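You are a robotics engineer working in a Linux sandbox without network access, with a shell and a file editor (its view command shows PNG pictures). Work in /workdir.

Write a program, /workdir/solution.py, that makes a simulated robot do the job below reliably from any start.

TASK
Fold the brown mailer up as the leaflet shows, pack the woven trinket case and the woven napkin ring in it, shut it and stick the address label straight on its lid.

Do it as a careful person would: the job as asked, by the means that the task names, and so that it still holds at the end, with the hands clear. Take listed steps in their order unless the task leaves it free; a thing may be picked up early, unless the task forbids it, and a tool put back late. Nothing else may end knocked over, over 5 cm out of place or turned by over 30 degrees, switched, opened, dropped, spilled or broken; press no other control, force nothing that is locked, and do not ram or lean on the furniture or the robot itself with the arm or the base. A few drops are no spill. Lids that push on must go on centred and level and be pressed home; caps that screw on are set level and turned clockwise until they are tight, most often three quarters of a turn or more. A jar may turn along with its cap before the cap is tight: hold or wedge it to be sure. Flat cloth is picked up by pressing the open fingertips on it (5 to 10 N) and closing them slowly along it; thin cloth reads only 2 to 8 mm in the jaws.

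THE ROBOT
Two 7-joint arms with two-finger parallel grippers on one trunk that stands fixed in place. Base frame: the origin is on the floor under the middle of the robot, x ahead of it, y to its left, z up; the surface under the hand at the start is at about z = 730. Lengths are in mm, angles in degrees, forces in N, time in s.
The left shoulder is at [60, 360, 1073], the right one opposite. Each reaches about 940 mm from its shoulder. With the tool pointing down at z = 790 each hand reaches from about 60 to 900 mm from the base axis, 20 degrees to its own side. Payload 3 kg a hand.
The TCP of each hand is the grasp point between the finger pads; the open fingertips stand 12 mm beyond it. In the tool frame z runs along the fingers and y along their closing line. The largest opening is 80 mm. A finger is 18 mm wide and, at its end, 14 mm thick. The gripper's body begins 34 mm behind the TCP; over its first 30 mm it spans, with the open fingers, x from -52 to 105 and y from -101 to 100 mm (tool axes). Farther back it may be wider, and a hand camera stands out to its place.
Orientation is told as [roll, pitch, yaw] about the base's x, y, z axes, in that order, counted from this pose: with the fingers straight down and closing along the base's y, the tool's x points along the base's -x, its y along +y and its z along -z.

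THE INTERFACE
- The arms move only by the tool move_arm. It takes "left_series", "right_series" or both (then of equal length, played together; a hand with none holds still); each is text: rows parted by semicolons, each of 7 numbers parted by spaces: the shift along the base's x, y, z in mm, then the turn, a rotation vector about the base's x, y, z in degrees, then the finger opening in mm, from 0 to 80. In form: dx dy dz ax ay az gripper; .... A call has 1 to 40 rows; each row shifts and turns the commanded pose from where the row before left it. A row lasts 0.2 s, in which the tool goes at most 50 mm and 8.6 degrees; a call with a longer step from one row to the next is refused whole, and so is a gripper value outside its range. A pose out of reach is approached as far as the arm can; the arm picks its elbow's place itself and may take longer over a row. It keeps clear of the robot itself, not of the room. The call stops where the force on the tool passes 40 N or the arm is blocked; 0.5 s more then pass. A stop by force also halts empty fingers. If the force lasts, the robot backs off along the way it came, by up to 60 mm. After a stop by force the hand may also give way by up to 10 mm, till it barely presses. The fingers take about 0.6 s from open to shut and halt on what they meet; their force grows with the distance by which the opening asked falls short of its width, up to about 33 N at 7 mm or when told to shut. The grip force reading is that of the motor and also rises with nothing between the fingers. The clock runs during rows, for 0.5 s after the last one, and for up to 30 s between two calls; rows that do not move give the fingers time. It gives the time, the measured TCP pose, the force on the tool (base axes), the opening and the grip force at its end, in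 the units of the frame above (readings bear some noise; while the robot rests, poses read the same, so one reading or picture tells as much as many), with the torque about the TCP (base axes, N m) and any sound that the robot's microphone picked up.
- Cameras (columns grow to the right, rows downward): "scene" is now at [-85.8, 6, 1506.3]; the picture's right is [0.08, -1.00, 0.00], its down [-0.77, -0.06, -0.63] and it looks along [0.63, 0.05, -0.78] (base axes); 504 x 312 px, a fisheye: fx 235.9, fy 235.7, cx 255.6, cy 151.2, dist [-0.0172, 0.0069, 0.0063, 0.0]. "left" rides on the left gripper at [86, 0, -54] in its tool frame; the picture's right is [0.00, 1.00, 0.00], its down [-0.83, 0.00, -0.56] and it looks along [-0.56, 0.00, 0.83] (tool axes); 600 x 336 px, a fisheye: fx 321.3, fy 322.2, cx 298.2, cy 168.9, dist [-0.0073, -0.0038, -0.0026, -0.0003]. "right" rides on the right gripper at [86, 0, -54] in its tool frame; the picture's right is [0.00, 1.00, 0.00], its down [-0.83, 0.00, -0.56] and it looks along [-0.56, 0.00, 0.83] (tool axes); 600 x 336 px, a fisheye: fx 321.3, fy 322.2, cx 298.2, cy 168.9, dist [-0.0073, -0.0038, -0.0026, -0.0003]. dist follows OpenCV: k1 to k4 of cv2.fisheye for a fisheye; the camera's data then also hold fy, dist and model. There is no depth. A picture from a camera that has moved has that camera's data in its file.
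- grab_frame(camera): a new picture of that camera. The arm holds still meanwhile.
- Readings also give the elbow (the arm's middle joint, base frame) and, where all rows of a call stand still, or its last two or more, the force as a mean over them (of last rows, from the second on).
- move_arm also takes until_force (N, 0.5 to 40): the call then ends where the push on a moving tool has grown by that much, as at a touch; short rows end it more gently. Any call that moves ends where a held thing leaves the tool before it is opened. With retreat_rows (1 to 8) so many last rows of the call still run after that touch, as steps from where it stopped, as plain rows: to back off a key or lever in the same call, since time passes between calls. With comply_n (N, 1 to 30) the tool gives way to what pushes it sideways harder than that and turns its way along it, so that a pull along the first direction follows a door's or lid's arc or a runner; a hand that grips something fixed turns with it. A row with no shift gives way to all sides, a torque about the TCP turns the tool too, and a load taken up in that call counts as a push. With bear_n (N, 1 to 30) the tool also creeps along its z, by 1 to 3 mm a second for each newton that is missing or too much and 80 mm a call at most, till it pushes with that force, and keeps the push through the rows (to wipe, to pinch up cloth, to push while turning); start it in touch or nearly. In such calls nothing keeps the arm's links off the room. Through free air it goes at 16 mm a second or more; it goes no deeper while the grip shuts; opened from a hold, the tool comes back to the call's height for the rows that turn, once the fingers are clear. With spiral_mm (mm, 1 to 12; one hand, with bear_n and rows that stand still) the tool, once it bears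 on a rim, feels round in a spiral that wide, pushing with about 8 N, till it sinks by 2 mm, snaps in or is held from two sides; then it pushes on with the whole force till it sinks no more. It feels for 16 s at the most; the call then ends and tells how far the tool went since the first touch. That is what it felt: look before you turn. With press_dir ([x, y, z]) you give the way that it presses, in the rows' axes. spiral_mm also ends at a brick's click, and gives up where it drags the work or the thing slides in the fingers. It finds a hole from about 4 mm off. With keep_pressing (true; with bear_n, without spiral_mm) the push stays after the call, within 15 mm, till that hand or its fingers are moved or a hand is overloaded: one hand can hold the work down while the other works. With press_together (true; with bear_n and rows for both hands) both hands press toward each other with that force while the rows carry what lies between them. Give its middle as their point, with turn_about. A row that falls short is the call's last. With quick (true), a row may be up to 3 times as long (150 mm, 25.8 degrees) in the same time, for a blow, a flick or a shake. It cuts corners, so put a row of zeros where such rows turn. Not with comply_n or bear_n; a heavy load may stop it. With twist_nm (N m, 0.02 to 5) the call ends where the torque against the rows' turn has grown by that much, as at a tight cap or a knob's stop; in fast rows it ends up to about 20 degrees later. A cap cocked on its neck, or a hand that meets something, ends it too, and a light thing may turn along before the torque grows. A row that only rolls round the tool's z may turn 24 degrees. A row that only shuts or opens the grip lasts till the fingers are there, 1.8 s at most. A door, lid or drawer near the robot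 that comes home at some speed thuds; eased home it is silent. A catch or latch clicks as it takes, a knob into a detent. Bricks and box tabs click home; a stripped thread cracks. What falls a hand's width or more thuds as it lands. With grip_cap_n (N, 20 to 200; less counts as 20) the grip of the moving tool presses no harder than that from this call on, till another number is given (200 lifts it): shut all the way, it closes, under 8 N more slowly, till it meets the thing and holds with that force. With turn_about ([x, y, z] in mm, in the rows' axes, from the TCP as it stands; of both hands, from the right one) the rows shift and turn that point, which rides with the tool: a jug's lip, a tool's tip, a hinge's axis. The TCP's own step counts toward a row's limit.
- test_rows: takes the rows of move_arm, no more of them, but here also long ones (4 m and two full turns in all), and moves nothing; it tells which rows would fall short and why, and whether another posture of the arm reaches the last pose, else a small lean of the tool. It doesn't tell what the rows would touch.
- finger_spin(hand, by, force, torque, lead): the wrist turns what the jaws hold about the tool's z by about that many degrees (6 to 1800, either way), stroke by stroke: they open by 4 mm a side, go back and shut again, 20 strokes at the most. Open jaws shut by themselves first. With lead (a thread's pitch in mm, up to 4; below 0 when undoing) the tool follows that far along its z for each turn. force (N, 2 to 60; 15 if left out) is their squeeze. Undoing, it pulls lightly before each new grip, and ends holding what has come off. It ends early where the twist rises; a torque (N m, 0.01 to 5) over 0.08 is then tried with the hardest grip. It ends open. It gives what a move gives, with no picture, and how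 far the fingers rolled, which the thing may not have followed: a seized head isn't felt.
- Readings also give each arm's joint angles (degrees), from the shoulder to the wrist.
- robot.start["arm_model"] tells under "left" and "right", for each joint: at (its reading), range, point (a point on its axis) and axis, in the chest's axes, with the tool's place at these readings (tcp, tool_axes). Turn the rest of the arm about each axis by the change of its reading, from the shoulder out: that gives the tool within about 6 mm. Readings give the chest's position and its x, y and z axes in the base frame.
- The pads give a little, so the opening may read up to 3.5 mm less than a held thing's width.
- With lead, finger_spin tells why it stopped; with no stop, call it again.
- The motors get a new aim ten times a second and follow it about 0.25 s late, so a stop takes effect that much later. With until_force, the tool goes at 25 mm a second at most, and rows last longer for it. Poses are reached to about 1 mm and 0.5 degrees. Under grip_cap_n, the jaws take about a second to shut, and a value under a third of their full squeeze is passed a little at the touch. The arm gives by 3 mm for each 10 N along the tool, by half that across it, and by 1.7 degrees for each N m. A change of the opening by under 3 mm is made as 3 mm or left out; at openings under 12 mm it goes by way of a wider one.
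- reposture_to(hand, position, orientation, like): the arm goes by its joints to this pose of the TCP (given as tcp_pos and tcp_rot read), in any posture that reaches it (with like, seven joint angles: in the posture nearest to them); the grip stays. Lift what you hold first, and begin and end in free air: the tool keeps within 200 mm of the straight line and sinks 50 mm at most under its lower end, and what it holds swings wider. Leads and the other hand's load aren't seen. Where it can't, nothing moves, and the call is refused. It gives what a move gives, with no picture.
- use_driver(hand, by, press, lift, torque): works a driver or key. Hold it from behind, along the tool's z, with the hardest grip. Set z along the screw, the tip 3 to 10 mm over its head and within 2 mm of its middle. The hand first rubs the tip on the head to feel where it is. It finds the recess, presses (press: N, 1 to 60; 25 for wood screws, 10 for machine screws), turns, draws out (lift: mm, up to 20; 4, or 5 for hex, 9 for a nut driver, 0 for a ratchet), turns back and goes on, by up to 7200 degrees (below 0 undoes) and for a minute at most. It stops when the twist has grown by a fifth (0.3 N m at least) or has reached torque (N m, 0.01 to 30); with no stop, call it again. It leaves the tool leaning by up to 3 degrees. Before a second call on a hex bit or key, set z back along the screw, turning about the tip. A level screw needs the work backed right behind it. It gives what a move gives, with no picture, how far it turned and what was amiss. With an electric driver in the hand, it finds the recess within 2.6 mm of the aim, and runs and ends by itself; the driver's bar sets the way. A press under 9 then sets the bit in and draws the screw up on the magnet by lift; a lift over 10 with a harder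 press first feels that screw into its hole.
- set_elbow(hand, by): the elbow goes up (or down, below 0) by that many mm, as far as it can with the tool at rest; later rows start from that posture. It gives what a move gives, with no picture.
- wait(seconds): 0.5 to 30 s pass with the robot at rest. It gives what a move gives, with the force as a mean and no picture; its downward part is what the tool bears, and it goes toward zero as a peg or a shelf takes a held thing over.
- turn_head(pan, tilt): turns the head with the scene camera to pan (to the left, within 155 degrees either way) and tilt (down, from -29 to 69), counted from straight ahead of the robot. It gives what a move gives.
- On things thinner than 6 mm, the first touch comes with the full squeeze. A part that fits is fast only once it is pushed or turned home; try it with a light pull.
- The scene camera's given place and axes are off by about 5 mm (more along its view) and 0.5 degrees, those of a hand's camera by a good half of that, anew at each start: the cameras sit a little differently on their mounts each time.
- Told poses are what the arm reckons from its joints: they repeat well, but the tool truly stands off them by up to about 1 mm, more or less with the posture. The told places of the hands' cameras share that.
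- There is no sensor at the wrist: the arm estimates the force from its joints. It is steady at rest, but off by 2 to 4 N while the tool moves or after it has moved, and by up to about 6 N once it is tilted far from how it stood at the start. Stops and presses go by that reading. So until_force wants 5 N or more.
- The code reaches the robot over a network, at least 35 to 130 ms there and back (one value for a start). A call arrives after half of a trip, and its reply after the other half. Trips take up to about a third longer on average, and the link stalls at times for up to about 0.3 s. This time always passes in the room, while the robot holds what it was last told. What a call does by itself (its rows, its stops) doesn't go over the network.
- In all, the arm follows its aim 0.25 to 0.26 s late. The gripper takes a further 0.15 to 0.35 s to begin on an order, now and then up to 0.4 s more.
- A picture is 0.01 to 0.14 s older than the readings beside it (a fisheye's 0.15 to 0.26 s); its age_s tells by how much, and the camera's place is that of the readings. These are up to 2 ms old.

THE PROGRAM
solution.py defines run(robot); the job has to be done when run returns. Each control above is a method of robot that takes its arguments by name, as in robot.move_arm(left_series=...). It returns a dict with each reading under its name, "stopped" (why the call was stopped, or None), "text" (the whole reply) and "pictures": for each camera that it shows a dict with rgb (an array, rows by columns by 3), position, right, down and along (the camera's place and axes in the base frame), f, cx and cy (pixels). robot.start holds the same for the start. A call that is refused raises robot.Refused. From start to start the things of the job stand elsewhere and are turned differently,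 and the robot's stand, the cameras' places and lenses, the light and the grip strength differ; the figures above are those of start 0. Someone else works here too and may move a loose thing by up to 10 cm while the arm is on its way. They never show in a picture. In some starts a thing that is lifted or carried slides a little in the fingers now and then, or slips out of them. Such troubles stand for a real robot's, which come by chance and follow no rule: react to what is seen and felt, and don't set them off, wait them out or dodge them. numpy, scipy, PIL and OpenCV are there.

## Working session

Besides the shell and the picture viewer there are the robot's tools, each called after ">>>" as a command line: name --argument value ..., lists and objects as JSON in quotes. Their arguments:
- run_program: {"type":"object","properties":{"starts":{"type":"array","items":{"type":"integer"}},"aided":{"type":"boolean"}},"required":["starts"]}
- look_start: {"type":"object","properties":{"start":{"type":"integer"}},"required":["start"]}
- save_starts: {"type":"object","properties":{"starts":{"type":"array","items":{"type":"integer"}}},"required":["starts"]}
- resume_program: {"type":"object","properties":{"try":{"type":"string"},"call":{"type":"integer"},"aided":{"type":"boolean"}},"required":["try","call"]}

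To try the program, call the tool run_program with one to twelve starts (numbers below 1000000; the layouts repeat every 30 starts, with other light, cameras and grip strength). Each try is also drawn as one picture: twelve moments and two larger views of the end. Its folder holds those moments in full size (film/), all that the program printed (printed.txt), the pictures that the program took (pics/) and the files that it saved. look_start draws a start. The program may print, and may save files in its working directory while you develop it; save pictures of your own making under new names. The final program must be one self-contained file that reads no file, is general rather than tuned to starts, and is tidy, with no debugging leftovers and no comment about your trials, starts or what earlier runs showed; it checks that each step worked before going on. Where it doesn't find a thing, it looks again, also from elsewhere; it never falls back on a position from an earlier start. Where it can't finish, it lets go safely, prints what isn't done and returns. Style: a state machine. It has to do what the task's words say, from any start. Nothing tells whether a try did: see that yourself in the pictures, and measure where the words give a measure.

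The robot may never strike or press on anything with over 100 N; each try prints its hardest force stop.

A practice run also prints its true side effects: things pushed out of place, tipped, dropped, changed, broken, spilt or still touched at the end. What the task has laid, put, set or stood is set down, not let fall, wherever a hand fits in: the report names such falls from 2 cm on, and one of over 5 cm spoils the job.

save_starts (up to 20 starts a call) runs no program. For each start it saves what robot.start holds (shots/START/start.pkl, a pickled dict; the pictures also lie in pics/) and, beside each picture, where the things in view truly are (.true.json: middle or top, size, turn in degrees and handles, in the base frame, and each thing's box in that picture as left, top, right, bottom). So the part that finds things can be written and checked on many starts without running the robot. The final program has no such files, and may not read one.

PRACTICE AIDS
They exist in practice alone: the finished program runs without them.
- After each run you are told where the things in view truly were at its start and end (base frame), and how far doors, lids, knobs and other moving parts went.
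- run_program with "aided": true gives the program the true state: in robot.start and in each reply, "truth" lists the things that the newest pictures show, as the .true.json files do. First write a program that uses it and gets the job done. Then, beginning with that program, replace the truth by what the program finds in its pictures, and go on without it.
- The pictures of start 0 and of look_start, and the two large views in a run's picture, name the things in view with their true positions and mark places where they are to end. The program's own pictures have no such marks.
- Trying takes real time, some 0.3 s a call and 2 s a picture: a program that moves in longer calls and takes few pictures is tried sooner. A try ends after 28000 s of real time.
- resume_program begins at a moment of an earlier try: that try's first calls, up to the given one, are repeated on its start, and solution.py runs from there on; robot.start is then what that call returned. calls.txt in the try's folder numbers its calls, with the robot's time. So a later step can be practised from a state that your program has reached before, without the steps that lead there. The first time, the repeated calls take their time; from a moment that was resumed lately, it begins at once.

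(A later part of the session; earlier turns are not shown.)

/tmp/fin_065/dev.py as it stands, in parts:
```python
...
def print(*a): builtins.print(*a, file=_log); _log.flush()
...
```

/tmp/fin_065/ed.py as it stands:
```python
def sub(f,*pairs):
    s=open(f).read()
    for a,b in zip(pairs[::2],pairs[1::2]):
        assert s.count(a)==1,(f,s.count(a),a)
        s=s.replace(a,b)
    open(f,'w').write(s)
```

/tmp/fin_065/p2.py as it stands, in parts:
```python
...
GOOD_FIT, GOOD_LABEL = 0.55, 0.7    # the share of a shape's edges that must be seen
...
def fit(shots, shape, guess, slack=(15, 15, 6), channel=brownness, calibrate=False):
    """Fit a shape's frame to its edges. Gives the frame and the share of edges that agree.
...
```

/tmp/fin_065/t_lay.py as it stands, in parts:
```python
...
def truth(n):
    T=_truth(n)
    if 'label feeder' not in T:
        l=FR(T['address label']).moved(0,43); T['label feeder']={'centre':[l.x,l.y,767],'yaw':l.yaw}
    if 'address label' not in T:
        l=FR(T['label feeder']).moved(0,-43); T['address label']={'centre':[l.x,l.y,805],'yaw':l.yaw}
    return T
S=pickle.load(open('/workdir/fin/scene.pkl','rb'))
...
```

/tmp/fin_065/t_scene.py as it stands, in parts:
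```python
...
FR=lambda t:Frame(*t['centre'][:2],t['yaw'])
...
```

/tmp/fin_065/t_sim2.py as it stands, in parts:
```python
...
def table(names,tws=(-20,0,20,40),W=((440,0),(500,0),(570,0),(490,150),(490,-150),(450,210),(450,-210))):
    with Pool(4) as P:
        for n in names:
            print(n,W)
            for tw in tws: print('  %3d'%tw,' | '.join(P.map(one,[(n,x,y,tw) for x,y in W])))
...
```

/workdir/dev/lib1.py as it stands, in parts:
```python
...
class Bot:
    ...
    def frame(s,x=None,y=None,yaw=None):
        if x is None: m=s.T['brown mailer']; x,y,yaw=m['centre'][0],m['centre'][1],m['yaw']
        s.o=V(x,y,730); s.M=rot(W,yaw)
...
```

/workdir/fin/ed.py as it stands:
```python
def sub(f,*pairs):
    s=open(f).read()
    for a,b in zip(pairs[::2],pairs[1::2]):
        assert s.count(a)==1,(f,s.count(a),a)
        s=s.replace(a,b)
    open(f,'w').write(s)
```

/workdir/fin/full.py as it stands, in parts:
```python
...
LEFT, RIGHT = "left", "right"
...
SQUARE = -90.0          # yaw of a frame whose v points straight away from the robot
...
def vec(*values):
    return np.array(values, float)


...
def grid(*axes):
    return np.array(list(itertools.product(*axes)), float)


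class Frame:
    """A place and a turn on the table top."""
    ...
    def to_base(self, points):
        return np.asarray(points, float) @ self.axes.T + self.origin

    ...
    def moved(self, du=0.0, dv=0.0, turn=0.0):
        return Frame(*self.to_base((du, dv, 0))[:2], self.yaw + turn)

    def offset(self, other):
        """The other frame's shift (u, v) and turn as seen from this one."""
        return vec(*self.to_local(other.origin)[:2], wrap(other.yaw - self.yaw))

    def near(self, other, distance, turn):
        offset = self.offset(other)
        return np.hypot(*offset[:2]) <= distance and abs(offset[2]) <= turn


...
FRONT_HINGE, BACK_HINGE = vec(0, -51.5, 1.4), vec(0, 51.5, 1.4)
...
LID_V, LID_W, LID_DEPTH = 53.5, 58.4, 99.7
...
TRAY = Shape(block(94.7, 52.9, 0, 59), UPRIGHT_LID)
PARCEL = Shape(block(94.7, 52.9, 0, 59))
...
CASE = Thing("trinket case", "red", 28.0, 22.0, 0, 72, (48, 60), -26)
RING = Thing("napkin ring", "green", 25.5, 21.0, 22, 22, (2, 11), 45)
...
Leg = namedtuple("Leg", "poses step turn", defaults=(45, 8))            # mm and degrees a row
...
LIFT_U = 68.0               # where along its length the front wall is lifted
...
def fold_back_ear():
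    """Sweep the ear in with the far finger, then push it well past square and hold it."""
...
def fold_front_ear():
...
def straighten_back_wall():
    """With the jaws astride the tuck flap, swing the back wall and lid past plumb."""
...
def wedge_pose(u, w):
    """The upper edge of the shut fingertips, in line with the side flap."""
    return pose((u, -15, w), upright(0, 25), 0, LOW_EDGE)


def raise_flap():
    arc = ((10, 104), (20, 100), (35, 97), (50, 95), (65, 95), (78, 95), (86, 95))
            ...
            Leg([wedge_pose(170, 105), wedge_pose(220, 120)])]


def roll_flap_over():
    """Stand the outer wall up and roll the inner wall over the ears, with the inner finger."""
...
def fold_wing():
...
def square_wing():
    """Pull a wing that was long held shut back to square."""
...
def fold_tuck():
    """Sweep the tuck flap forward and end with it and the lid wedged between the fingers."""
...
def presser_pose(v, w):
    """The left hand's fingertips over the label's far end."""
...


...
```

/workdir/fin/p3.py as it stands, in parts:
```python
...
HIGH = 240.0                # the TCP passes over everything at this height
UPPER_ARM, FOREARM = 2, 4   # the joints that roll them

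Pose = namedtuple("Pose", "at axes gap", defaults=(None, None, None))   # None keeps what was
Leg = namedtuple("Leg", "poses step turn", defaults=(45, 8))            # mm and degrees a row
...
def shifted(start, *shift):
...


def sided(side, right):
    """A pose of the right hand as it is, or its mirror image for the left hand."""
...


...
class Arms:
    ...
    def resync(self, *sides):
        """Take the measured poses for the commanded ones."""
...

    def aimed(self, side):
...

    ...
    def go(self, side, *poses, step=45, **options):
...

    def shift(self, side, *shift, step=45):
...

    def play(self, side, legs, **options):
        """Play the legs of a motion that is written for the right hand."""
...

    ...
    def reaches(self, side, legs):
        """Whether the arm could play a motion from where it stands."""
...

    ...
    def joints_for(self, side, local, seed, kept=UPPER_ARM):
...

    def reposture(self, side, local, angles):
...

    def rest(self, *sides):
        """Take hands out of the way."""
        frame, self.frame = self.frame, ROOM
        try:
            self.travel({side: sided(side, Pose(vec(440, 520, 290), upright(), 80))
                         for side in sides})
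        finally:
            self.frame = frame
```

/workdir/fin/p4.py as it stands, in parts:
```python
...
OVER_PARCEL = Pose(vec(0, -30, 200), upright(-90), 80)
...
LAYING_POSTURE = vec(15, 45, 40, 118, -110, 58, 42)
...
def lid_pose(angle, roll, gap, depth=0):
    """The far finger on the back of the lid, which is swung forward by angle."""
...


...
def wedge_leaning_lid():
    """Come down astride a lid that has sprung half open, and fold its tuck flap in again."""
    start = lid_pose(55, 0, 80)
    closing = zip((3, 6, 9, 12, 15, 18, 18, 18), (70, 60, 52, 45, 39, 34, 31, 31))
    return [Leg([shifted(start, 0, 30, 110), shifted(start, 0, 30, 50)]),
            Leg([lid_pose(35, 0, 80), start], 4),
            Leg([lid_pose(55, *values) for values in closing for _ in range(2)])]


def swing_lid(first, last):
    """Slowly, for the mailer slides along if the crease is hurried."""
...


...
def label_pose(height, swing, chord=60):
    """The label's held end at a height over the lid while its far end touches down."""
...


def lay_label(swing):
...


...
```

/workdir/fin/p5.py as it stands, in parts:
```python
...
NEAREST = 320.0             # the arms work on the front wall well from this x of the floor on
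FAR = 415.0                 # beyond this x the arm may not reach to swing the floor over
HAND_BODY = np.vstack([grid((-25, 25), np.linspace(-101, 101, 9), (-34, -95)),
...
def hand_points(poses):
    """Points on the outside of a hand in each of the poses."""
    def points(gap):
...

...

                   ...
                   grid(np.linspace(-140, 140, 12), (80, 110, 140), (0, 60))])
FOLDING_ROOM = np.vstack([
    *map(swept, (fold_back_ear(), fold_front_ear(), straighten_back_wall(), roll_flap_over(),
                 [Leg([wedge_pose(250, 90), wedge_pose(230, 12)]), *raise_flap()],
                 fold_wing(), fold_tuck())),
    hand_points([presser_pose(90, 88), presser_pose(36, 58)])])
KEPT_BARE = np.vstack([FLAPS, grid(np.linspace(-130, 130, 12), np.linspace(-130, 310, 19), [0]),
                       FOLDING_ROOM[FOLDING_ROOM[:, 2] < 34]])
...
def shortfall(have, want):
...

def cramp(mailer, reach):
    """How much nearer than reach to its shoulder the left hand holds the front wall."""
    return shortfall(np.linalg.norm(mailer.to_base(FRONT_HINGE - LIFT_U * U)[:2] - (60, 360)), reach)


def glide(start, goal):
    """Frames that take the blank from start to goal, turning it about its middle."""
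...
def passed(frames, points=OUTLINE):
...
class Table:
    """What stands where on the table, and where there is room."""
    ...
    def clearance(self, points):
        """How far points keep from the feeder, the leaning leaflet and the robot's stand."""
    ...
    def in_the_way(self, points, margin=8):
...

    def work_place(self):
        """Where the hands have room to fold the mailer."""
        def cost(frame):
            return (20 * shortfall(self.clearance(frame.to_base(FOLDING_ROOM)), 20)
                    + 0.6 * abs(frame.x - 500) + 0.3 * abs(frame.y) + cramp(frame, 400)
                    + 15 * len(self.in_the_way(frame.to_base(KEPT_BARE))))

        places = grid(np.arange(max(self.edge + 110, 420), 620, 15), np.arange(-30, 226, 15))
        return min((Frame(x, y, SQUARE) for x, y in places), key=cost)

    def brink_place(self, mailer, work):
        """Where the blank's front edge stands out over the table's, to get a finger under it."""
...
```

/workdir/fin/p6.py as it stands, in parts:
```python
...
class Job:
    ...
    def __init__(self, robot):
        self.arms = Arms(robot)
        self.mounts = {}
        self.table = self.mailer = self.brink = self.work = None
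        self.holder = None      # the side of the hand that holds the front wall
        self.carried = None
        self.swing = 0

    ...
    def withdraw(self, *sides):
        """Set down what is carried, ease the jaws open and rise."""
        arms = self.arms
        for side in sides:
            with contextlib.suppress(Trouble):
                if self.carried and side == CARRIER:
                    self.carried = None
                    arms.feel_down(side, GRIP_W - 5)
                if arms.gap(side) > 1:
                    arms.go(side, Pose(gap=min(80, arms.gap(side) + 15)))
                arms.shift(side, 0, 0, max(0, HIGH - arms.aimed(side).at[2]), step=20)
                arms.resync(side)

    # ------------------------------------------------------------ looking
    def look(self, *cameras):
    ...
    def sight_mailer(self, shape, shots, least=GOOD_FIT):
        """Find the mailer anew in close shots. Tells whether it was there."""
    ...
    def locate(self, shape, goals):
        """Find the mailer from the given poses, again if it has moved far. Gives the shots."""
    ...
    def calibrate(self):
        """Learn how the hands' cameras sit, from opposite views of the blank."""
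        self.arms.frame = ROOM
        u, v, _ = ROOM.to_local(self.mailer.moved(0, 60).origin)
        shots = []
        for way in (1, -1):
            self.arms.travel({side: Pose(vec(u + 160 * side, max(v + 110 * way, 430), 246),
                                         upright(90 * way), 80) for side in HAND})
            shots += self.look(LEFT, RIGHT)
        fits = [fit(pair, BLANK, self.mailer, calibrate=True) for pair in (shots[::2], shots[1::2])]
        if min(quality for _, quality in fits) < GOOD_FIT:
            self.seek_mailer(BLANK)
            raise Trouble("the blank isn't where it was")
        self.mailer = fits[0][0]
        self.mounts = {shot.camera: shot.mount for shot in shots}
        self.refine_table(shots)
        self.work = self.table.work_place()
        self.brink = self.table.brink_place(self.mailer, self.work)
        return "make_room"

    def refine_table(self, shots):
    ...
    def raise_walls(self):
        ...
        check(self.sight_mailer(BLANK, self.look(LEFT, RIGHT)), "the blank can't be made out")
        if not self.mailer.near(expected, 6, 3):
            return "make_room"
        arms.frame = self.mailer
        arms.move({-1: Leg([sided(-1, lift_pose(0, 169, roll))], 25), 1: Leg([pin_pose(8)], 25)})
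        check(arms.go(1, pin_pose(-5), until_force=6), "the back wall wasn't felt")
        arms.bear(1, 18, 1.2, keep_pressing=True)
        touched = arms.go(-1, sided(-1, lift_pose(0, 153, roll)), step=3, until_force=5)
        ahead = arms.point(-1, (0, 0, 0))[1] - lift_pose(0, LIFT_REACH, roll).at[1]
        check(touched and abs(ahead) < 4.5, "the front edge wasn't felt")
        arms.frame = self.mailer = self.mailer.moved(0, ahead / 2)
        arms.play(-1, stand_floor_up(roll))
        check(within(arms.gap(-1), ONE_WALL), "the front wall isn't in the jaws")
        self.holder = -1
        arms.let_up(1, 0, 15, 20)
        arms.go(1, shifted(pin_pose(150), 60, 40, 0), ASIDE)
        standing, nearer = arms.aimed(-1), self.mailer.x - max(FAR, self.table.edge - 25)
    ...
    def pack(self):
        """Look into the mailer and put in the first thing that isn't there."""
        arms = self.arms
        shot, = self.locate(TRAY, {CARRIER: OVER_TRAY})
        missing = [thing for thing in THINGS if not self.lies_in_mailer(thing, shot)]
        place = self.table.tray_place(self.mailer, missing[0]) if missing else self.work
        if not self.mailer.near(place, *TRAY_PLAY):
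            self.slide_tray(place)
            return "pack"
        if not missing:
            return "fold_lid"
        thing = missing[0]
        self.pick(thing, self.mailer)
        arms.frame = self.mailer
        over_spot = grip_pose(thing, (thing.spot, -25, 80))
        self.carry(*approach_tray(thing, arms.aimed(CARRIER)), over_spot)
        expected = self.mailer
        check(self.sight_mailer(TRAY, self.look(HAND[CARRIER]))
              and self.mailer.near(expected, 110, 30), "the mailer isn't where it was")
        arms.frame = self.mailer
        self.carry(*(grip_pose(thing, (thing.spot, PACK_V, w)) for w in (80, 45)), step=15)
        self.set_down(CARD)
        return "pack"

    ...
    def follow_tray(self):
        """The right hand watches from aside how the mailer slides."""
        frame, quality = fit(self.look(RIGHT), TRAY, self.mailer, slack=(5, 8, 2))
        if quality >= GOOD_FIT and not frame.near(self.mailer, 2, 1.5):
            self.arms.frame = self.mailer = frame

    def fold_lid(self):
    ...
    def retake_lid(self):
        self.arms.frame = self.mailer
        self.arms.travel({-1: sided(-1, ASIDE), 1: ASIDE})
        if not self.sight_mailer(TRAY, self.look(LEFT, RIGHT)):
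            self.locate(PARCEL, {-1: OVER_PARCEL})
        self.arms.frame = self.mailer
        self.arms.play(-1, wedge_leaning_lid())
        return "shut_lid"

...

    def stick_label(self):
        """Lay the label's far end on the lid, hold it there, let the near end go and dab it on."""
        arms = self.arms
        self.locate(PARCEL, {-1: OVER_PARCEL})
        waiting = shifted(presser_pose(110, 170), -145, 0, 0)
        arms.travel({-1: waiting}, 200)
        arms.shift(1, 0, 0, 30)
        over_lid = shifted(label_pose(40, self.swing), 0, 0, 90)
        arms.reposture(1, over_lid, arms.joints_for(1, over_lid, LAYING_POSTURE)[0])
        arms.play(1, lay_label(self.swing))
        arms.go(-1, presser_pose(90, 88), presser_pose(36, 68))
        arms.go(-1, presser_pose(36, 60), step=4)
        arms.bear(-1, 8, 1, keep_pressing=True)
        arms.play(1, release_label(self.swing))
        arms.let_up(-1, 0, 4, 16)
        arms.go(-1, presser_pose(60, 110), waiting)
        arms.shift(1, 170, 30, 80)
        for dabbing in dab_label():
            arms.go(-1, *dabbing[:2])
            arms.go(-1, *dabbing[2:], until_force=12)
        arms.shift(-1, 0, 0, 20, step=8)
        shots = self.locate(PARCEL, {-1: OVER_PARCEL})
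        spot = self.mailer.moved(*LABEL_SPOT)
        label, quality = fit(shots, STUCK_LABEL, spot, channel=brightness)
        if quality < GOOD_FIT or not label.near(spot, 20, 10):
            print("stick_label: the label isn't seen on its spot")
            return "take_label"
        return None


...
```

```bash
cd /workdir/fin; cat > /tmp/e1.py <<'E'
from ed import sub
sub('p5.py','''FOLDING_ROOM = np.vstack([
    *map(swept, (fold_back_ear(), fold_front_ear(), straighten_back_wall(), roll_flap_over(),
                 [Leg([wedge_pose(250, 90), wedge_pose(230, 12)]), *raise_flap()],
                 fold_wing(), fold_tuck())),
    hand_points([presser_pose(90, 88), presser_pose(36, 58)])])
''','''SHUTTING_ROOM = np.vstack([*map(swept, (fold_wing(), square_wing(), fold_tuck())),
                           hand_points([presser_pose(90, 88), presser_pose(36, 58)])])
FOLDING_ROOM = np.vstack([
    *map(swept, (fold_back_ear(), fold_front_ear(), straighten_back_wall(), roll_flap_over(),
                 [Leg([wedge_pose(250, 90), wedge_pose(230, 12)]), *raise_flap()])),
    SHUTTING_ROOM])
''',
'''def cramp(mailer, reach):
    """How much nearer than reach to its shoulder the left hand holds the front wall."""
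    return shortfall(np.linalg.norm(mailer.to_base(FRONT_HINGE - LIFT_U * U)[:2] - (60, 360)), reach)
''','''def cramp(mailer, reach, point=FRONT_HINGE - LIFT_U * U):
    """How much nearer than reach to its shoulder the left hand works on the mailer."""
    return shortfall(np.linalg.norm(mailer.to_base(point)[:2] - LEFT_SHOULDER), reach)
''',
'''FAR = 415.0 ''','''LEFT_SHOULDER = vec(60, 360)
FAR = 415.0 ''',
'''                    + 0.6 * abs(frame.x - 500) + 0.3 * abs(frame.y) + cramp(frame, 400)
                    + 15 * len(self.in_the_way(frame.to_base(KEPT_BARE))))

        places = grid(np.arange(max(self.edge + 110, 420), 620, 15), np.arange(-30, 226, 15))
        return min((Frame(x, y, SQUARE) for x, y in places), key=cost)
''','''                    + 0.6 * abs(frame.x - 500) + 0.3 * abs(frame.y) + 2 * cramp(frame, 400)
                    + 15 * len(self.in_the_way(frame.to_base(KEPT_BARE))))

        return min(self.places(), key=cost)

    def shutting_place(self, work):
        """Where the lid is swung so far from the left shoulder that the wrist can't flip over."""
        def cost(frame):
            way = glide(work, frame)
            return (20 * shortfall(self.clearance(frame.to_base(SHUTTING_ROOM)), 20)
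                    + 20 * shortfall(self.clearance(passed(way, TRAY.points[::5])), 40)
                    + 2 * cramp(frame, 520, LID_V * V * 0) + shortfall(130, frame.y) + 2.4 * len(way))

        return min(self.places(), key=cost)
''',
'''    def work_place(self):''','''    def places(self):
        spots = grid(np.arange(max(self.edge + 110, 420), 620, 15), np.arange(-30, 271, 15))
        return [Frame(x, y, SQUARE) for x, y in spots]

    def work_place(self):''')
sub('p5.py','LID_V * V * 0','(0, 0, 0)')
E
PYTHONPATH=. python3 /tmp/e1.py; cat > t_lid.py <<'E'
src=open('/workdir/fin/t_lay.py').read().split("if __name__=='__main__':")[0]
exec(src)
for k in(3,4,5): exec(open(f'/workdir/fin/p{k}.py').read())
import sys,time
for n in range(30):
    T=truth(n); e,le,lf=S[n]; t=Table(e,le); t.leaflet=lf; t.label=FR(T['address label'])
    t.things={CASE:vec(*T['woven trinket case']['centre'][:2]),RING:vec(*T['woven napkin ring']['centre'][:2])}
    t0=time.time(); w=t.work_place(); f=t.shutting_place(w)
    D=lambda f: np.hypot(f.x-60,f.y-360)
    print(n,'edge',e,'left',le,'work',w.x,w.y,'H%d'%(500-cramp(w,500)),'D%d'%D(w),'clr%d'%t.clearance(w.to_base(FOLDING_ROOM)),'| lid',f.x,f.y,'D%d'%D(f),'clr%d'%t.clearance(f.to_base(SHUTTING_ROOM)),'slide' if not w.near(f,35,12) else '','%.1fs'%(time.time()-t0))
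E
python3 t_lid.py
```

```text
0 edge 337.0 left 588.0 work 462.0 0.0 H456 D539 clr20 | lid 462.0 0.0 D539 clr31  1.6s
1 edge 337.0 left 576.0 work 492.0 90.0 H430 D509 clr28 | lid 507.0 75.0 D530 clr36  1.6s
2 edge 227.0 left 636.0 work 510.0 210.0 H406 D474 clr20 | lid 510.0 165.0 D490 clr19 slide 1.8s
3 edge 233.0 left 524.0 work 510.0 135.0 H428 D503 clr21 | lid 525.0 120.0 D523 clr26  1.8s
4 edge 243.0 left 488.0 work 495.0 30.0 H464 D546 clr30 | lid 495.0 30.0 D546 clr52  1.8s
5 edge 327.0 left 632.0 work 497.0 150.0 H410 D484 clr30 | lid 542.0 150.0 D525 clr24 slide 1.7s
6 edge 331.0 left 588.0 work 501.0 105.0 H432 D509 clr20 | lid 516.0 90.0 D529 clr25  1.2s
7 edge 389.0 left 628.0 work 499.0 105.0 H430 D507 clr27 | lid 529.0 120.0 D526 clr20  0.8s
8 edge 285.0 left 632.0 work 495.0 135.0 H414 D489 clr25 | lid 525.0 120.0 D523 clr65  1.2s
9 edge 323.0 left 584.0 work 493.0 165.0 H402 D474 clr24 | lid 523.0 120.0 D521 clr23 slide 1.3s
10 edge 227.0 left 572.0 work 495.0 150.0 H408 D483 clr32 | lid 525.0 120.0 D523 clr38 slide 1.1s
11 edge 333.0 left 576.0 work 473.0 120.0 H400 D477 clr21 | lid 518.0 105.0 D524 clr65 slide 1.0s
12 edge 321.0 left 572.0 work 431.0 30.0 H413 D496 clr19 | lid 611.0 120.0 D601 clr21 slide 1.1s
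13 edge 337.0 left 684.0 work 507.0 225.0 H401 D466 clr19 | lid 462.0 30.0 D520 clr26 slide 1.0s
14 edge 293.0 left 584.0 work 495.0 165.0 H403 D476 clr31 | lid 525.0 120.0 D523 clr74 slide 1.2s
15 edge 279.0 left 632.0 work 495.0 165.0 H403 D476 clr21 | lid 555.0 165.0 D532 clr27 slide 1.2s
16 edge 333.0 left 576.0 work 443.0 30.0 H422 D505 clr25 | lid 458.0 15.0 D526 clr22  1.0s
17 edge 275.0 left 632.0 work 510.0 210.0 H406 D474 clr22 | lid 525.0 120.0 D523 clr28 slide 1.1s
18 edge 293.0 left 624.0 work 495.0 180.0 H399 D470 clr21 | lid 555.0 135.0 D543 clr23 slide 1.2s
19 edge 289.0 left 544.0 work 510.0 90.0 H446 D524 clr22 | lid 510.0 90.0 D524 clr32  1.1s
20 edge 321.0 left 580.0 work 491.0 75.0 H437 D516 clr24 | lid 506.0 90.0 D521 clr33  1.0s
21 edge 325.0 left 480.0 work 495.0 105.0 H426 D504 clr32 | lid 510.0 90.0 D524 clr76  1.0s
22 edge 279.0 left 696.0 work 525.0 270.0 H414 D473 clr22 | lid 555.0 120.0 D550 clr22 slide 1.2s
23 edge 287.0 left 628.0 work 510.0 210.0 H406 D474 clr24 | lid 525.0 120.0 D523 clr42 slide 1.2s
24 edge 467.0 left 532.0 work 577.0 45.0 H500 D605 clr30 | lid 577.0 45.0 D605 clr30  0.3s
25 edge 225.0 left 572.0 work 495.0 180.0 H399 D470 clr21 | lid 495.0 135.0 D489 clr23 slide 1.2s
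26 edge 323.0 left 476.0 work 493.0 30.0 H462 D544 clr25 | lid 493.0 30.0 D544 clr99  1.2s
27 edge 339.0 left 584.0 work 494.0 135.0 H413 D488 clr20 | lid 569.0 165.0 D545 clr24 slide 1.2s
28 edge 225.0 left 524.0 work 495.0 120.0 H420 D496 clr29 | lid 510.0 90.0 D524 clr51  1.5s
29 edge 231.0 left 632.0 work 510.0 210.0 H406 D474 clr20 | lid 525.0 120.0 D523 clr47 slide 1.5s
```

```bash
cd /workdir/fin; cat > /tmp/e1.py <<'E'
from ed import sub
sub('p5.py','''        """Where the lid is swung so far from the left shoulder that the wrist can't flip over."""''',
'''        """Where the left arm swings the lid aslant and far enough off to keep its wrist bent."""''',
'''                    + 2 * cramp(frame, 520, (0, 0, 0)) + shortfall(130, frame.y) + 2.4 * len(way))''',
'''                    + cramp(frame, 410) + shortfall(135, frame.y) + 2.4 * len(way))''',
'''def cramp(mailer, reach, point=FRONT_HINGE - LIFT_U * U):
    """How much nearer than reach to its shoulder the left hand works on the mailer."""
    return shortfall(np.linalg.norm(mailer.to_base(point)[:2] - LEFT_SHOULDER), reach)
''','''def cramp(mailer, reach):
    """How much nearer than reach to its shoulder the left hand holds the front wall."""
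    held = mailer.to_base(FRONT_HINGE - LIFT_U * U)
    return shortfall(np.linalg.norm(held[:2] - LEFT_SHOULDER), reach)
''')
sub('p6.py','self.table = self.mailer = self.brink = self.work = None','self.table = self.mailer = self.brink = self.work = self.shutting = None',
'''        self.brink = self.table.brink_place(self.mailer, self.work)
''','''        self.brink = self.table.brink_place(self.mailer, self.work)
        self.shutting = self.table.shutting_place(self.work)
''','if missing else self.work','if missing else self.shutting',
'''        """The right hand watches from aside how the mailer slides."""
        frame, quality = fit(self.look(RIGHT), TRAY, self.mailer, slack=(5, 8, 2))
        if quality >= GOOD_FIT and not frame.near(self.mailer, 2, 1.5):
            self.arms.frame = self.mailer = frame
''','''        """The right hand watches from aside how the mailer slides; it tells u only roughly."""
        frame, quality = fit(self.look(RIGHT), TRAY, self.mailer, slack=(5, 8, 2))
        du, dv, turn = self.mailer.offset(frame)
        if quality >= GOOD_FIT:
            self.arms.frame = self.mailer = self.mailer.moved(du - np.clip(du, -3, 3), dv, turn)
''',
'''                arms.shift(side, 0, 0, max(0, HIGH - arms.aimed(side).at[2]), step=20)
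                arms.resync(side)
''','''                arms.rise(side)
''',
'''        arms.shift(1, 0, 0, 30)
        over_lid = shifted(label_pose(40, self.swing), 0, 0, 90)
        arms.reposture(1, over_lid, arms.joints_for(1, over_lid, LAYING_POSTURE)[0])
        arms.play(1, lay_label(self.swing))
''','''        self.bring_label(shifted(label_pose(40, self.swing), 0, 0, 90))
        arms.play(1, lay_label(self.swing))
''',
'''    def stick_label(self):''','''    def bring_label(self, goal):
        """Change to a posture for laying it. Where the joints find no way, start from nearer."""
        arms = self.arms
        start = arms.aimed(1).at
        for share in (0, 0.3, 0.6, 1):
            with contextlib.suppress(Trouble):
                arms.go(1, Pose(start + share * (goal.at - start) + (30 + 40 * share) * W))
            with contextlib.suppress(Trouble):
                return arms.reposture(1, goal, arms.joints_for(1, goal, LAYING_POSTURE)[0])
        return arms.go(1, goal)

    def stick_label(self):''',
'''        if not self.sight_mailer(TRAY, self.look(LEFT, RIGHT)):
            self.locate(PARCEL, {-1: OVER_PARCEL})
        self.arms.frame = self.mailer
        self.arms.play(-1, wedge_leaning_lid())
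''','''        self.sight_mailer(TRAY, self.look(LEFT, RIGHT), least=0.4)
        self.arms.frame = self.mailer
        self.arms.play(-1, wedge_leaning_lid() + swing_lid(40, 55))
''')
sub('p4.py','''    start = lid_pose(55, 0, 80)
    closing = zip((3, 6, 9, 12, 15, 18, 18, 18), (70, 60, 52, 45, 39, 34, 31, 31))
    return [Leg([shifted(start, 0, 30, 110), shifted(start, 0, 30, 50)]),
            Leg([lid_pose(35, 0, 80), start], 4),
            Leg([lid_pose(55, *values) for values in closing for _ in range(2)])]
''','''    start = lid_pose(40, 0, 80)
    closing = (70, 60, 52, 45, 39, 34, 31, 31)
    return [Leg([shifted(start, 0, 45, 110), shifted(start, 0, 45, 50)]),
            Leg([lid_pose(15, 0, 80), start], 4),
            Leg([lid_pose(40, 3, gap) for gap in closing for _ in range(2)])]
''')
sub('p3.py','''    def rest(self, *sides):''','''    def rise(self, side):
        """Straight up to the passing height, or by the joints if one is at its end."""
        here = self.aimed(side)
        goal = shifted(here, 0, 0, max(0, HIGH - here.at[2]))
        if self.reaches(side, [Leg([sided(side, goal)])]):
            self.go(side, goal, step=20)
        else:
            self.reposture(side, goal, self.joints_for(side, goal, EASY_POSTURE)[0])
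        self.resync(side)

    def rest(self, *sides):''',
'''UPPER_ARM, FOREARM = 2, 4   # the joints that roll them
''','''UPPER_ARM, FOREARM = 2, 4   # the joints that roll them
EASY_POSTURE = vec(0, 15, 0, 135, 0, 40, -60)
''')
E
PYTHONPATH=. python3 /tmp/e1.py; python3 t_lid.py | cut -c1-120; sed -n 1,269p p2.py
```

```text
0 edge 337.0 left 588.0 work 462.0 0.0 H456 D539 clr20 | lid 462.0 0.0 D539 clr31  1.3s
1 edge 337.0 left 576.0 work 492.0 90.0 H430 D509 clr28 | lid 492.0 90.0 D509 clr52  1.2s
2 edge 227.0 left 636.0 work 510.0 210.0 H406 D474 clr20 | lid 510.0 165.0 D490 clr19 slide 1.5s
3 edge 233.0 left 524.0 work 510.0 135.0 H428 D503 clr21 | lid 510.0 135.0 D503 clr38  1.4s
4 edge 243.0 left 488.0 work 495.0 30.0 H464 D546 clr30 | lid 495.0 30.0 D546 clr52  1.4s
5 edge 327.0 left 632.0 work 497.0 150.0 H410 D484 clr30 | lid 497.0 135.0 D491 clr20  1.3s
6 edge 331.0 left 588.0 work 501.0 105.0 H432 D509 clr20 | lid 501.0 105.0 D509 clr38  1.0s
7 edge 389.0 left 628.0 work 499.0 105.0 H430 D507 clr27 | lid 499.0 105.0 D507 clr27  0.7s
8 edge 285.0 left 632.0 work 495.0 135.0 H414 D489 clr25 | lid 495.0 135.0 D489 clr69  1.6s
9 edge 323.0 left 584.0 work 493.0 165.0 H402 D474 clr24 | lid 493.0 135.0 D487 clr36  1.4s
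10 edge 227.0 left 572.0 work 495.0 150.0 H408 D483 clr32 | lid 495.0 135.0 D489 clr62  1.6s
11 edge 333.0 left 576.0 work 473.0 120.0 H400 D477 clr21 | lid 488.0 105.0 D498 clr65  1.4s
12 edge 321.0 left 572.0 work 431.0 30.0 H413 D496 clr19 | lid 431.0 30.0 D496 clr19  1.6s
13 edge 337.0 left 684.0 work 507.0 225.0 H401 D466 clr19 | lid 462.0 75.0 D492 clr27 slide 1.4s
14 edge 293.0 left 584.0 work 495.0 165.0 H403 D476 clr31 | lid 495.0 135.0 D489 clr58  1.6s
15 edge 279.0 left 632.0 work 495.0 165.0 H403 D476 clr21 | lid 510.0 165.0 D490 clr31  1.7s
16 edge 333.0 left 576.0 work 443.0 30.0 H422 D505 clr25 | lid 443.0 30.0 D505 clr32  1.2s
17 edge 275.0 left 632.0 work 510.0 210.0 H406 D474 clr22 | lid 495.0 135.0 D489 clr37 slide 1.1s
18 edge 293.0 left 624.0 work 495.0 180.0 H399 D470 clr21 | lid 555.0 135.0 D543 clr23 slide 1.4s
19 edge 289.0 left 544.0 work 510.0 90.0 H446 D524 clr22 | lid 510.0 90.0 D524 clr32  1.2s
20 edge 321.0 left 580.0 work 491.0 75.0 H437 D516 clr24 | lid 491.0 75.0 D516 clr24  1.3s
21 edge 325.0 left 480.0 work 495.0 105.0 H426 D504 clr32 | lid 495.0 105.0 D504 clr91  1.2s
22 edge 279.0 left 696.0 work 525.0 270.0 H414 D473 clr22 | lid 555.0 135.0 D543 clr29 slide 1.2s
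23 edge 287.0 left 628.0 work 510.0 210.0 H406 D474 clr24 | lid 495.0 135.0 D489 clr43 slide 1.2s
24 edge 467.0 left 532.0 work 577.0 45.0 H500 D605 clr30 | lid 577.0 45.0 D605 clr30  0.3s
25 edge 225.0 left 572.0 work 495.0 180.0 H399 D470 clr21 | lid 495.0 135.0 D489 clr23 slide 1.2s
26 edge 323.0 left 476.0 work 493.0 30.0 H462 D544 clr25 | lid 493.0 30.0 D544 clr99  1.1s
27 edge 339.0 left 584.0 work 494.0 135.0 H413 D488 clr20 | lid 494.0 135.0 D488 clr20  1.0s
28 edge 225.0 left 524.0 work 495.0 120.0 H420 D496 clr29 | lid 495.0 120.0 D496 clr63  1.2s
29 edge 231.0 left 632.0 work 510.0 210.0 H406 D474 clr20 | lid 495.0 135.0 D489 clr52 slide 1.2s

# ---------------------------------------------------------------- seeing

GOOD_FIT, GOOD_LABEL = 0.55, 0.7    # the share of a shape's edges that must be seen


class Shot:
    """A fisheye picture. Its colours are told relative to those of the table top."""

    def __init__(self, camera, picture, mount=None):
        self.camera = camera
        self.mount = np.zeros(6) if mount is None else mount
        self.position = vec(*picture["position"])
        self.axes = np.column_stack([picture["right"], picture["down"], picture["along"]])
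        self.focal = vec(picture["f"], picture.get("fy", picture["f"]))
        self.centre = vec(picture["cx"], picture["cy"])
        self.distortion = [*picture.get("dist", (0, 0, 0, 0))][::-1] + [1]
        rgb = np.asarray(picture["rgb"], np.float32)
        self.rgb = rgb / self._table_colour(rgb)

    def _table_colour(self, rgb):
        spots = grid(range(300, 800, 8), range(-480, 480, 8), [TABLE])
        colours = sample(rgb, self.project(spots))
        colours = colours[colours[:, 2] > 0]
        if len(colours) < 50:
            colours = rgb.reshape(-1, 3)
        bright = np.median(colours[colours[:, 2] >= np.percentile(colours[:, 2], 80)], 0)
        r, g, b = (colours / bright).T
        return np.median(colours[(abs(r - b) < 0.1 * (r + b)) & (g > 0.55)], 0).astype(np.float32)

    def project(self, points, mount=None):
        """Pixels of points in the base frame; mount corrects the camera's told pose."""
        mount = self.mount if mount is None else mount
        local = (np.asarray(points, float) - self.position) @ self.axes - mount[:3]
        local = local @ Rotation.from_rotvec(mount[3:], degrees=True).as_matrix()
        radius = np.hypot(local[..., 0], local[..., 1]) + 1e-9
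        angle = np.minimum(np.arctan2(radius, local[..., 2]), 1.4)
        scale = angle * np.polyval(self.distortion, angle ** 2) / radius
        return self.centre + self.focal * local[..., :2] * scale[..., None]

    def in_view(self, pixels, margin=0):
        size = vec(*self.rgb.shape[1::-1]) - 1
        return ((pixels >= margin) & (pixels <= size - margin)).all(-1)

    def top_view(self, xs, ys, height):
        """The picture laid out on a level plane (rows along x), and that plane's points."""
        x, y = np.meshgrid(xs, ys, indexing="ij")
        points = np.dstack([x, y, np.full(x.shape, TABLE + height)])
        return sample(self.rgb, self.project(points), outside=1.0), points

    def silhouette(self, shape, frame, zoom=1):
        rows, columns = self.rgb.shape[:2]
        mask = np.zeros((rows * zoom, columns * zoom), np.uint8)
        for face in shape.faces:
            outline = self.project(frame.to_base(face)) * zoom
            cv2.fillPoly(mask, [np.round(outline * 16).astype(np.int32)], 1, shift=4)
        return mask


def sample(image, pixels, outside=0.0):
    """Values of an image between its pixels."""
    at = np.moveaxis(pixels[..., ::-1], -1, 0)
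    if image.ndim == 2:
        return ndimage.map_coordinates(image, at, order=1, cval=outside, output=np.float32)
    return np.stack([sample(image[..., i], pixels, outside) for i in range(3)], -1)


def contrast(a, b):
    return (a - b) / (a + b + 0.02)


def colour_mask(rgb, colour):
    r, g, b = np.moveaxis(cv2.GaussianBlur(rgb, (0, 0), 0.8), -1, 0)
    red = contrast(r, g) > 0.25
    if colour == "red":
        return red & (r > 0.2)
    if colour == "brown":
        return (contrast(r, b) > 0.11) & (r > 0.2) & (contrast(r, g) > 0.03) & ~red
    return (g < 0.68) & (contrast(2 * g, r + b) > 0.02) & (contrast(r, g) < 0.02)


def brownness(rgb):
    return rgb[..., 0] - rgb[..., 2]


def brightness(rgb):
    return rgb.mean(-1) / 2


def blobs(mask, closing=0):
    """The filled patches of a mask, the largest first."""
    mask = mask.astype(np.uint8)
    if closing:
        disc = cv2.getStructuringElement(cv2.MORPH_ELLIPSE, (2 * closing + 1,) * 2)
        mask = cv2.morphologyEx(mask, cv2.MORPH_CLOSE, disc)
    outlines = cv2.findContours(mask, cv2.RETR_EXTERNAL, cv2.CHAIN_APPROX_NONE)[0]
    for outline in sorted(outlines, key=cv2.contourArea, reverse=True)[:12]:
        yield cv2.drawContours(np.zeros_like(mask), [outline], -1, 1, -1) > 0


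def search(shot, shape, guesses):
    """The rough frame of a brown shape: the best that any of the guesses slides into."""
    brown = colour_mask(shot.rgb, "brown")
    distance = np.minimum(ndimage.distance_transform_edt(~brown), shot.focal[0] / 8)
    points = np.vstack(shape.faces)
    points = points[::max(1, len(points) // 150)]

    def cost(frames):
        pixels = shot.project([frame.to_base(points) for frame in frames])
        seen = shot.in_view(pixels)
        return ((sample(distance, pixels) * seen).sum(1) + 2 * (~seen).sum(1)) / len(points)

    def slide(frame, steps):
        for step in steps:
            for _ in range(8):
                moves = grid(*[(0, -step, step)] * 2, (0, -step / 3, step / 3))
                frames = [frame.moved(*move) for move in moves]
                best = int(np.argmin(cost(frames)))
                frame = frames[best]
                if best == 0:
                    break
        return frame

    frames = [slide(guess, (30, 12)) for guess in guesses]
    frames = [slide(frames[i], (6, 3)) for i in np.argsort(cost(frames))[:3]]
    return frames[int(np.argmin(cost(frames)))]


def read_edges(shot, shape, frame, reach, channel):
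    """Where a shape's silhouette truly runs in a picture, within reach (pixels) of the guess."""
    base = frame.to_base(shape.points)
    pixels = shot.project(base)
    tangents = shot.project(base + shape.directions @ frame.axes.T) - pixels
    normals = tangents[:, ::-1] * (1, -1) / (np.linalg.norm(tangents, axis=1)[:, None] + 1e-9)
    cover = shot.silhouette(shape, frame, zoom=4)
    ahead, behind = (sample(cover, 4 * (pixels + d * normals)) > 0 for d in (0.7, -0.7))
    normals[ahead] *= -1
    keep = (ahead != behind) & shot.in_view(pixels, reach + 3)
    keep &= sample(cover, 4 * (pixels + 4 * normals)) == 0
    pixels, normals = pixels[keep], normals[keep]
    offsets = np.arange(-reach - 3, reach + 3.1, 0.25)
    profiles = sample(channel(shot.rgb), pixels[:, None] + normals[:, None] * offsets[:, None])
    drops = -ndimage.gaussian_filter1d(profiles, 4, order=1, mode="nearest")[:, 12:-12] * 4
    found = offsets[12:-12][drops.argmax(1)]
    sharp = (drops.max(1) > 0.025) & (abs(found) < reach)
    return shape.points[keep], normals, pixels + normals * found[:, None], sharp


def fit(shots, shape, guess, slack=(15, 15, 6), channel=brownness, calibrate=False):
    """Fit a shape's frame to its edges. Gives the frame and the share of edges that agree.

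    slack tells how far the guess may be off. With calibrate the shots are of one camera,
    whose mount is fitted too and left in them.
    """
    spread = vec(*slack, *((2, 2, 2, 0.15, 0.15, 0.15) if calibrate else ()))
    state = np.zeros(len(spread))

    def mount(shot, x):
        return x[3:] if calibrate else shot.mount

    def misses(x):
        frame = guess.moved(*x[:3])
        return np.concatenate([
            ((shot.project(frame.to_base(points), mount(shot, x)) - found) * normals).sum(1)
            for shot, (points, normals, found, _) in zip(shots, readings)])

    for reach in (14, 8, 4, 3):
        readings = [read_edges(shot, shape, guess.moved(*state[:3]), reach, channel)
                    for shot in shots]
        sharp = np.concatenate([reading[3] for reading in readings])
        if sharp.sum() < 12:
            return guess, 0.0
        for _ in range(4):
            miss = misses(state)
            slopes = np.array([(misses(state + d) - miss) / 0.01
                               for d in np.eye(len(state)) * 0.01])
            weighted = slopes * sharp / (1 + (miss / (reach / 4)) ** 2) / 8
            state = state - np.linalg.solve(weighted @ slopes.T + np.diag(spread ** -2),
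                                            weighted @ miss + state / spread ** 2)
        for shot in shots:
            shot.mount = mount(shot, state)
    return guess.moved(*state[:3]), float((sharp & (abs(misses(state)) < 1.5)).mean())


def front_edge(shot, xs, ys, hidden):
    """x of the table's front edge: the farthest clear step down to the darker floor, or None.

    hidden masks the part of the picture that shows the mailer.
    """
    view, points = shot.top_view(xs, ys, 0)
    slopes = ndimage.gaussian_filter1d(view[..., 2], 1.5, axis=0, order=1, mode="nearest")
    hidden = sample(hidden.astype(np.uint8), shot.project(points), outside=1) > 0
    slopes[ndimage.binary_dilation(hidden, iterations=4)] = np.nan
    slope = np.array([np.nanmedian(row) if np.isfinite(row).sum() > 15 else 0 for row in slopes])
    peaks = (slope == ndimage.maximum_filter1d(slope, 7)) & (slope > max(0.012, slope.max() / 2))
    return float(xs[peaks].max()) if peaks.any() else None


def left_end(shot, edge):
    """y of the table's left end, which shows as a faint straight step."""
    ys = np.arange(400, 780, 4.0)
    view, _ = shot.top_view(np.arange(edge + 120, edge + 430, 4.0), ys, 0)
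    slopes = ndimage.gaussian_filter1d(view.mean(-1), 1.5, order=1, mode="nearest")
    return float(ys[abs(np.median(slopes, 0)).argmax()])


def find_thing(shot, thing, xs, ys, base=0.0):
    """(x, y) of a round thing of its colour and size within the given ranges, or None."""
    view, points = shot.top_view(xs, ys, base + thing.height / 2)
    cell = xs[1] - xs[0]
    for blob in blobs(colour_mask(view, thing.colour), closing=round(5 / cell)):
        hull = cv2.convexHull(points[blob][:, :2].astype(np.float32))
        width, length = sorted(cv2.minAreaRect(hull)[1])
        if 1.3 < width / thing.radius < 2.7 and length / thing.radius < 3.8:
            moments = cv2.moments(hull)
            return vec(moments["m10"], moments["m01"]) / moments["m00"]
    return None


def find_label(shot, xs, ys):
    """The label's frame (v from its free end into the feeder): white with dark on three sides."""
    view, points = shot.top_view(xs, ys, LABEL_W)
    light = np.clip((view[..., 1] - 0.55) / 0.3, 0, 1).astype(np.float32)
    reach = np.arange(-120, 121, xs[1] - xs[0])
    offsets = grid(reach, reach, [0])
    best, found = 0.72, None
    for yaw in range(0, 360, 6):
        u, v, _ = (offsets @ Frame(0, 0, yaw).axes).T
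        label = (abs(u) < 30) & (abs(v) < 40)
        rim = (abs(u) < 56) & (v > -14) & (v < 66) & ~label
        top = (abs(u) < 56) & (v >= 66) & (v < 98)
        kernel = label / label.sum() - 0.7 * rim / rim.sum() - 0.3 * top / top.sum()
        scores = cv2.filter2D(light, -1, kernel.reshape(len(reach), -1).astype(np.float32))
        at = np.unravel_index(scores.argmax(), scores.shape)
        if scores[at] > best:
            best, found = scores[at], Frame(*points[at][:2], yaw)
    return found


def fit_label(shot, xs, ys):
    rough = find_label(shot, xs, ys)
    if rough is None:
        return None
    frame, quality = fit([shot], LABEL, rough, channel=brightness)
    return frame if quality >= GOOD_LABEL else None


def brown_share(shot, points, shape, frame):
    """How many of the points look brown, of those that the shape does not account for."""
    pixels = shot.project(frame.to_base(points))
    cover = ndimage.binary_dilation(shot.silhouette(shape, frame), iterations=3)
    pixels = pixels[sample(cover.astype(np.uint8), pixels, outside=1) == 0]
    if len(pixels) == 0:
        return 0.0
    return float((sample(colour_mask(shot.rgb, "brown").astype(np.uint8), pixels) > 0.5).mean())


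def find_leaflet(shot, edge, mailer):
    """(x of its foot, y of its middle), from the brown drawings on it; None if unseen."""
    view, points = shot.top_view(np.arange(edge + 330, edge + 560, 4.0),
                                 np.arange(-500, 500, 4.0), 0)
    on_mailer = ndimage.binary_dilation(shot.silhouette(BLANK, mailer), iterations=5)
    on_mailer = sample(on_mailer.astype(np.uint8), shot.project(points)) > 0
    drawn = colour_mask(view, "brown") & ~on_mailer
    drawn = points[ndimage.binary_opening(drawn, iterations=2)]
    if len(drawn) < 100:
        return None
    return np.percentile(drawn[:, 0], 2) - 35, np.percentile(drawn[:, 1], (2, 98)).mean()
```

```bash
cd /workdir/fin; python3 t_park.py 22 5 2>&1 | cut -c1-250; ./mk "" 1
```

```text
22 e279 l696 work 525 270 brink 363 45 trin [579 410]->[680 480] uv[-210  155] apart35 room111 napk [618 302]->[680 540] uv[-270  155] apart41 room27 [[-210, 155], [-270, 155]]
 5 e327 l632 work 497 150 brink 411 60 trin [609 377]->[647 380] uv[-230  150] apart36 room98 napk [515 342]->[407 420] uv[-270  -89] apart27 room127 [[-230, 150], [-270, -89]]
```

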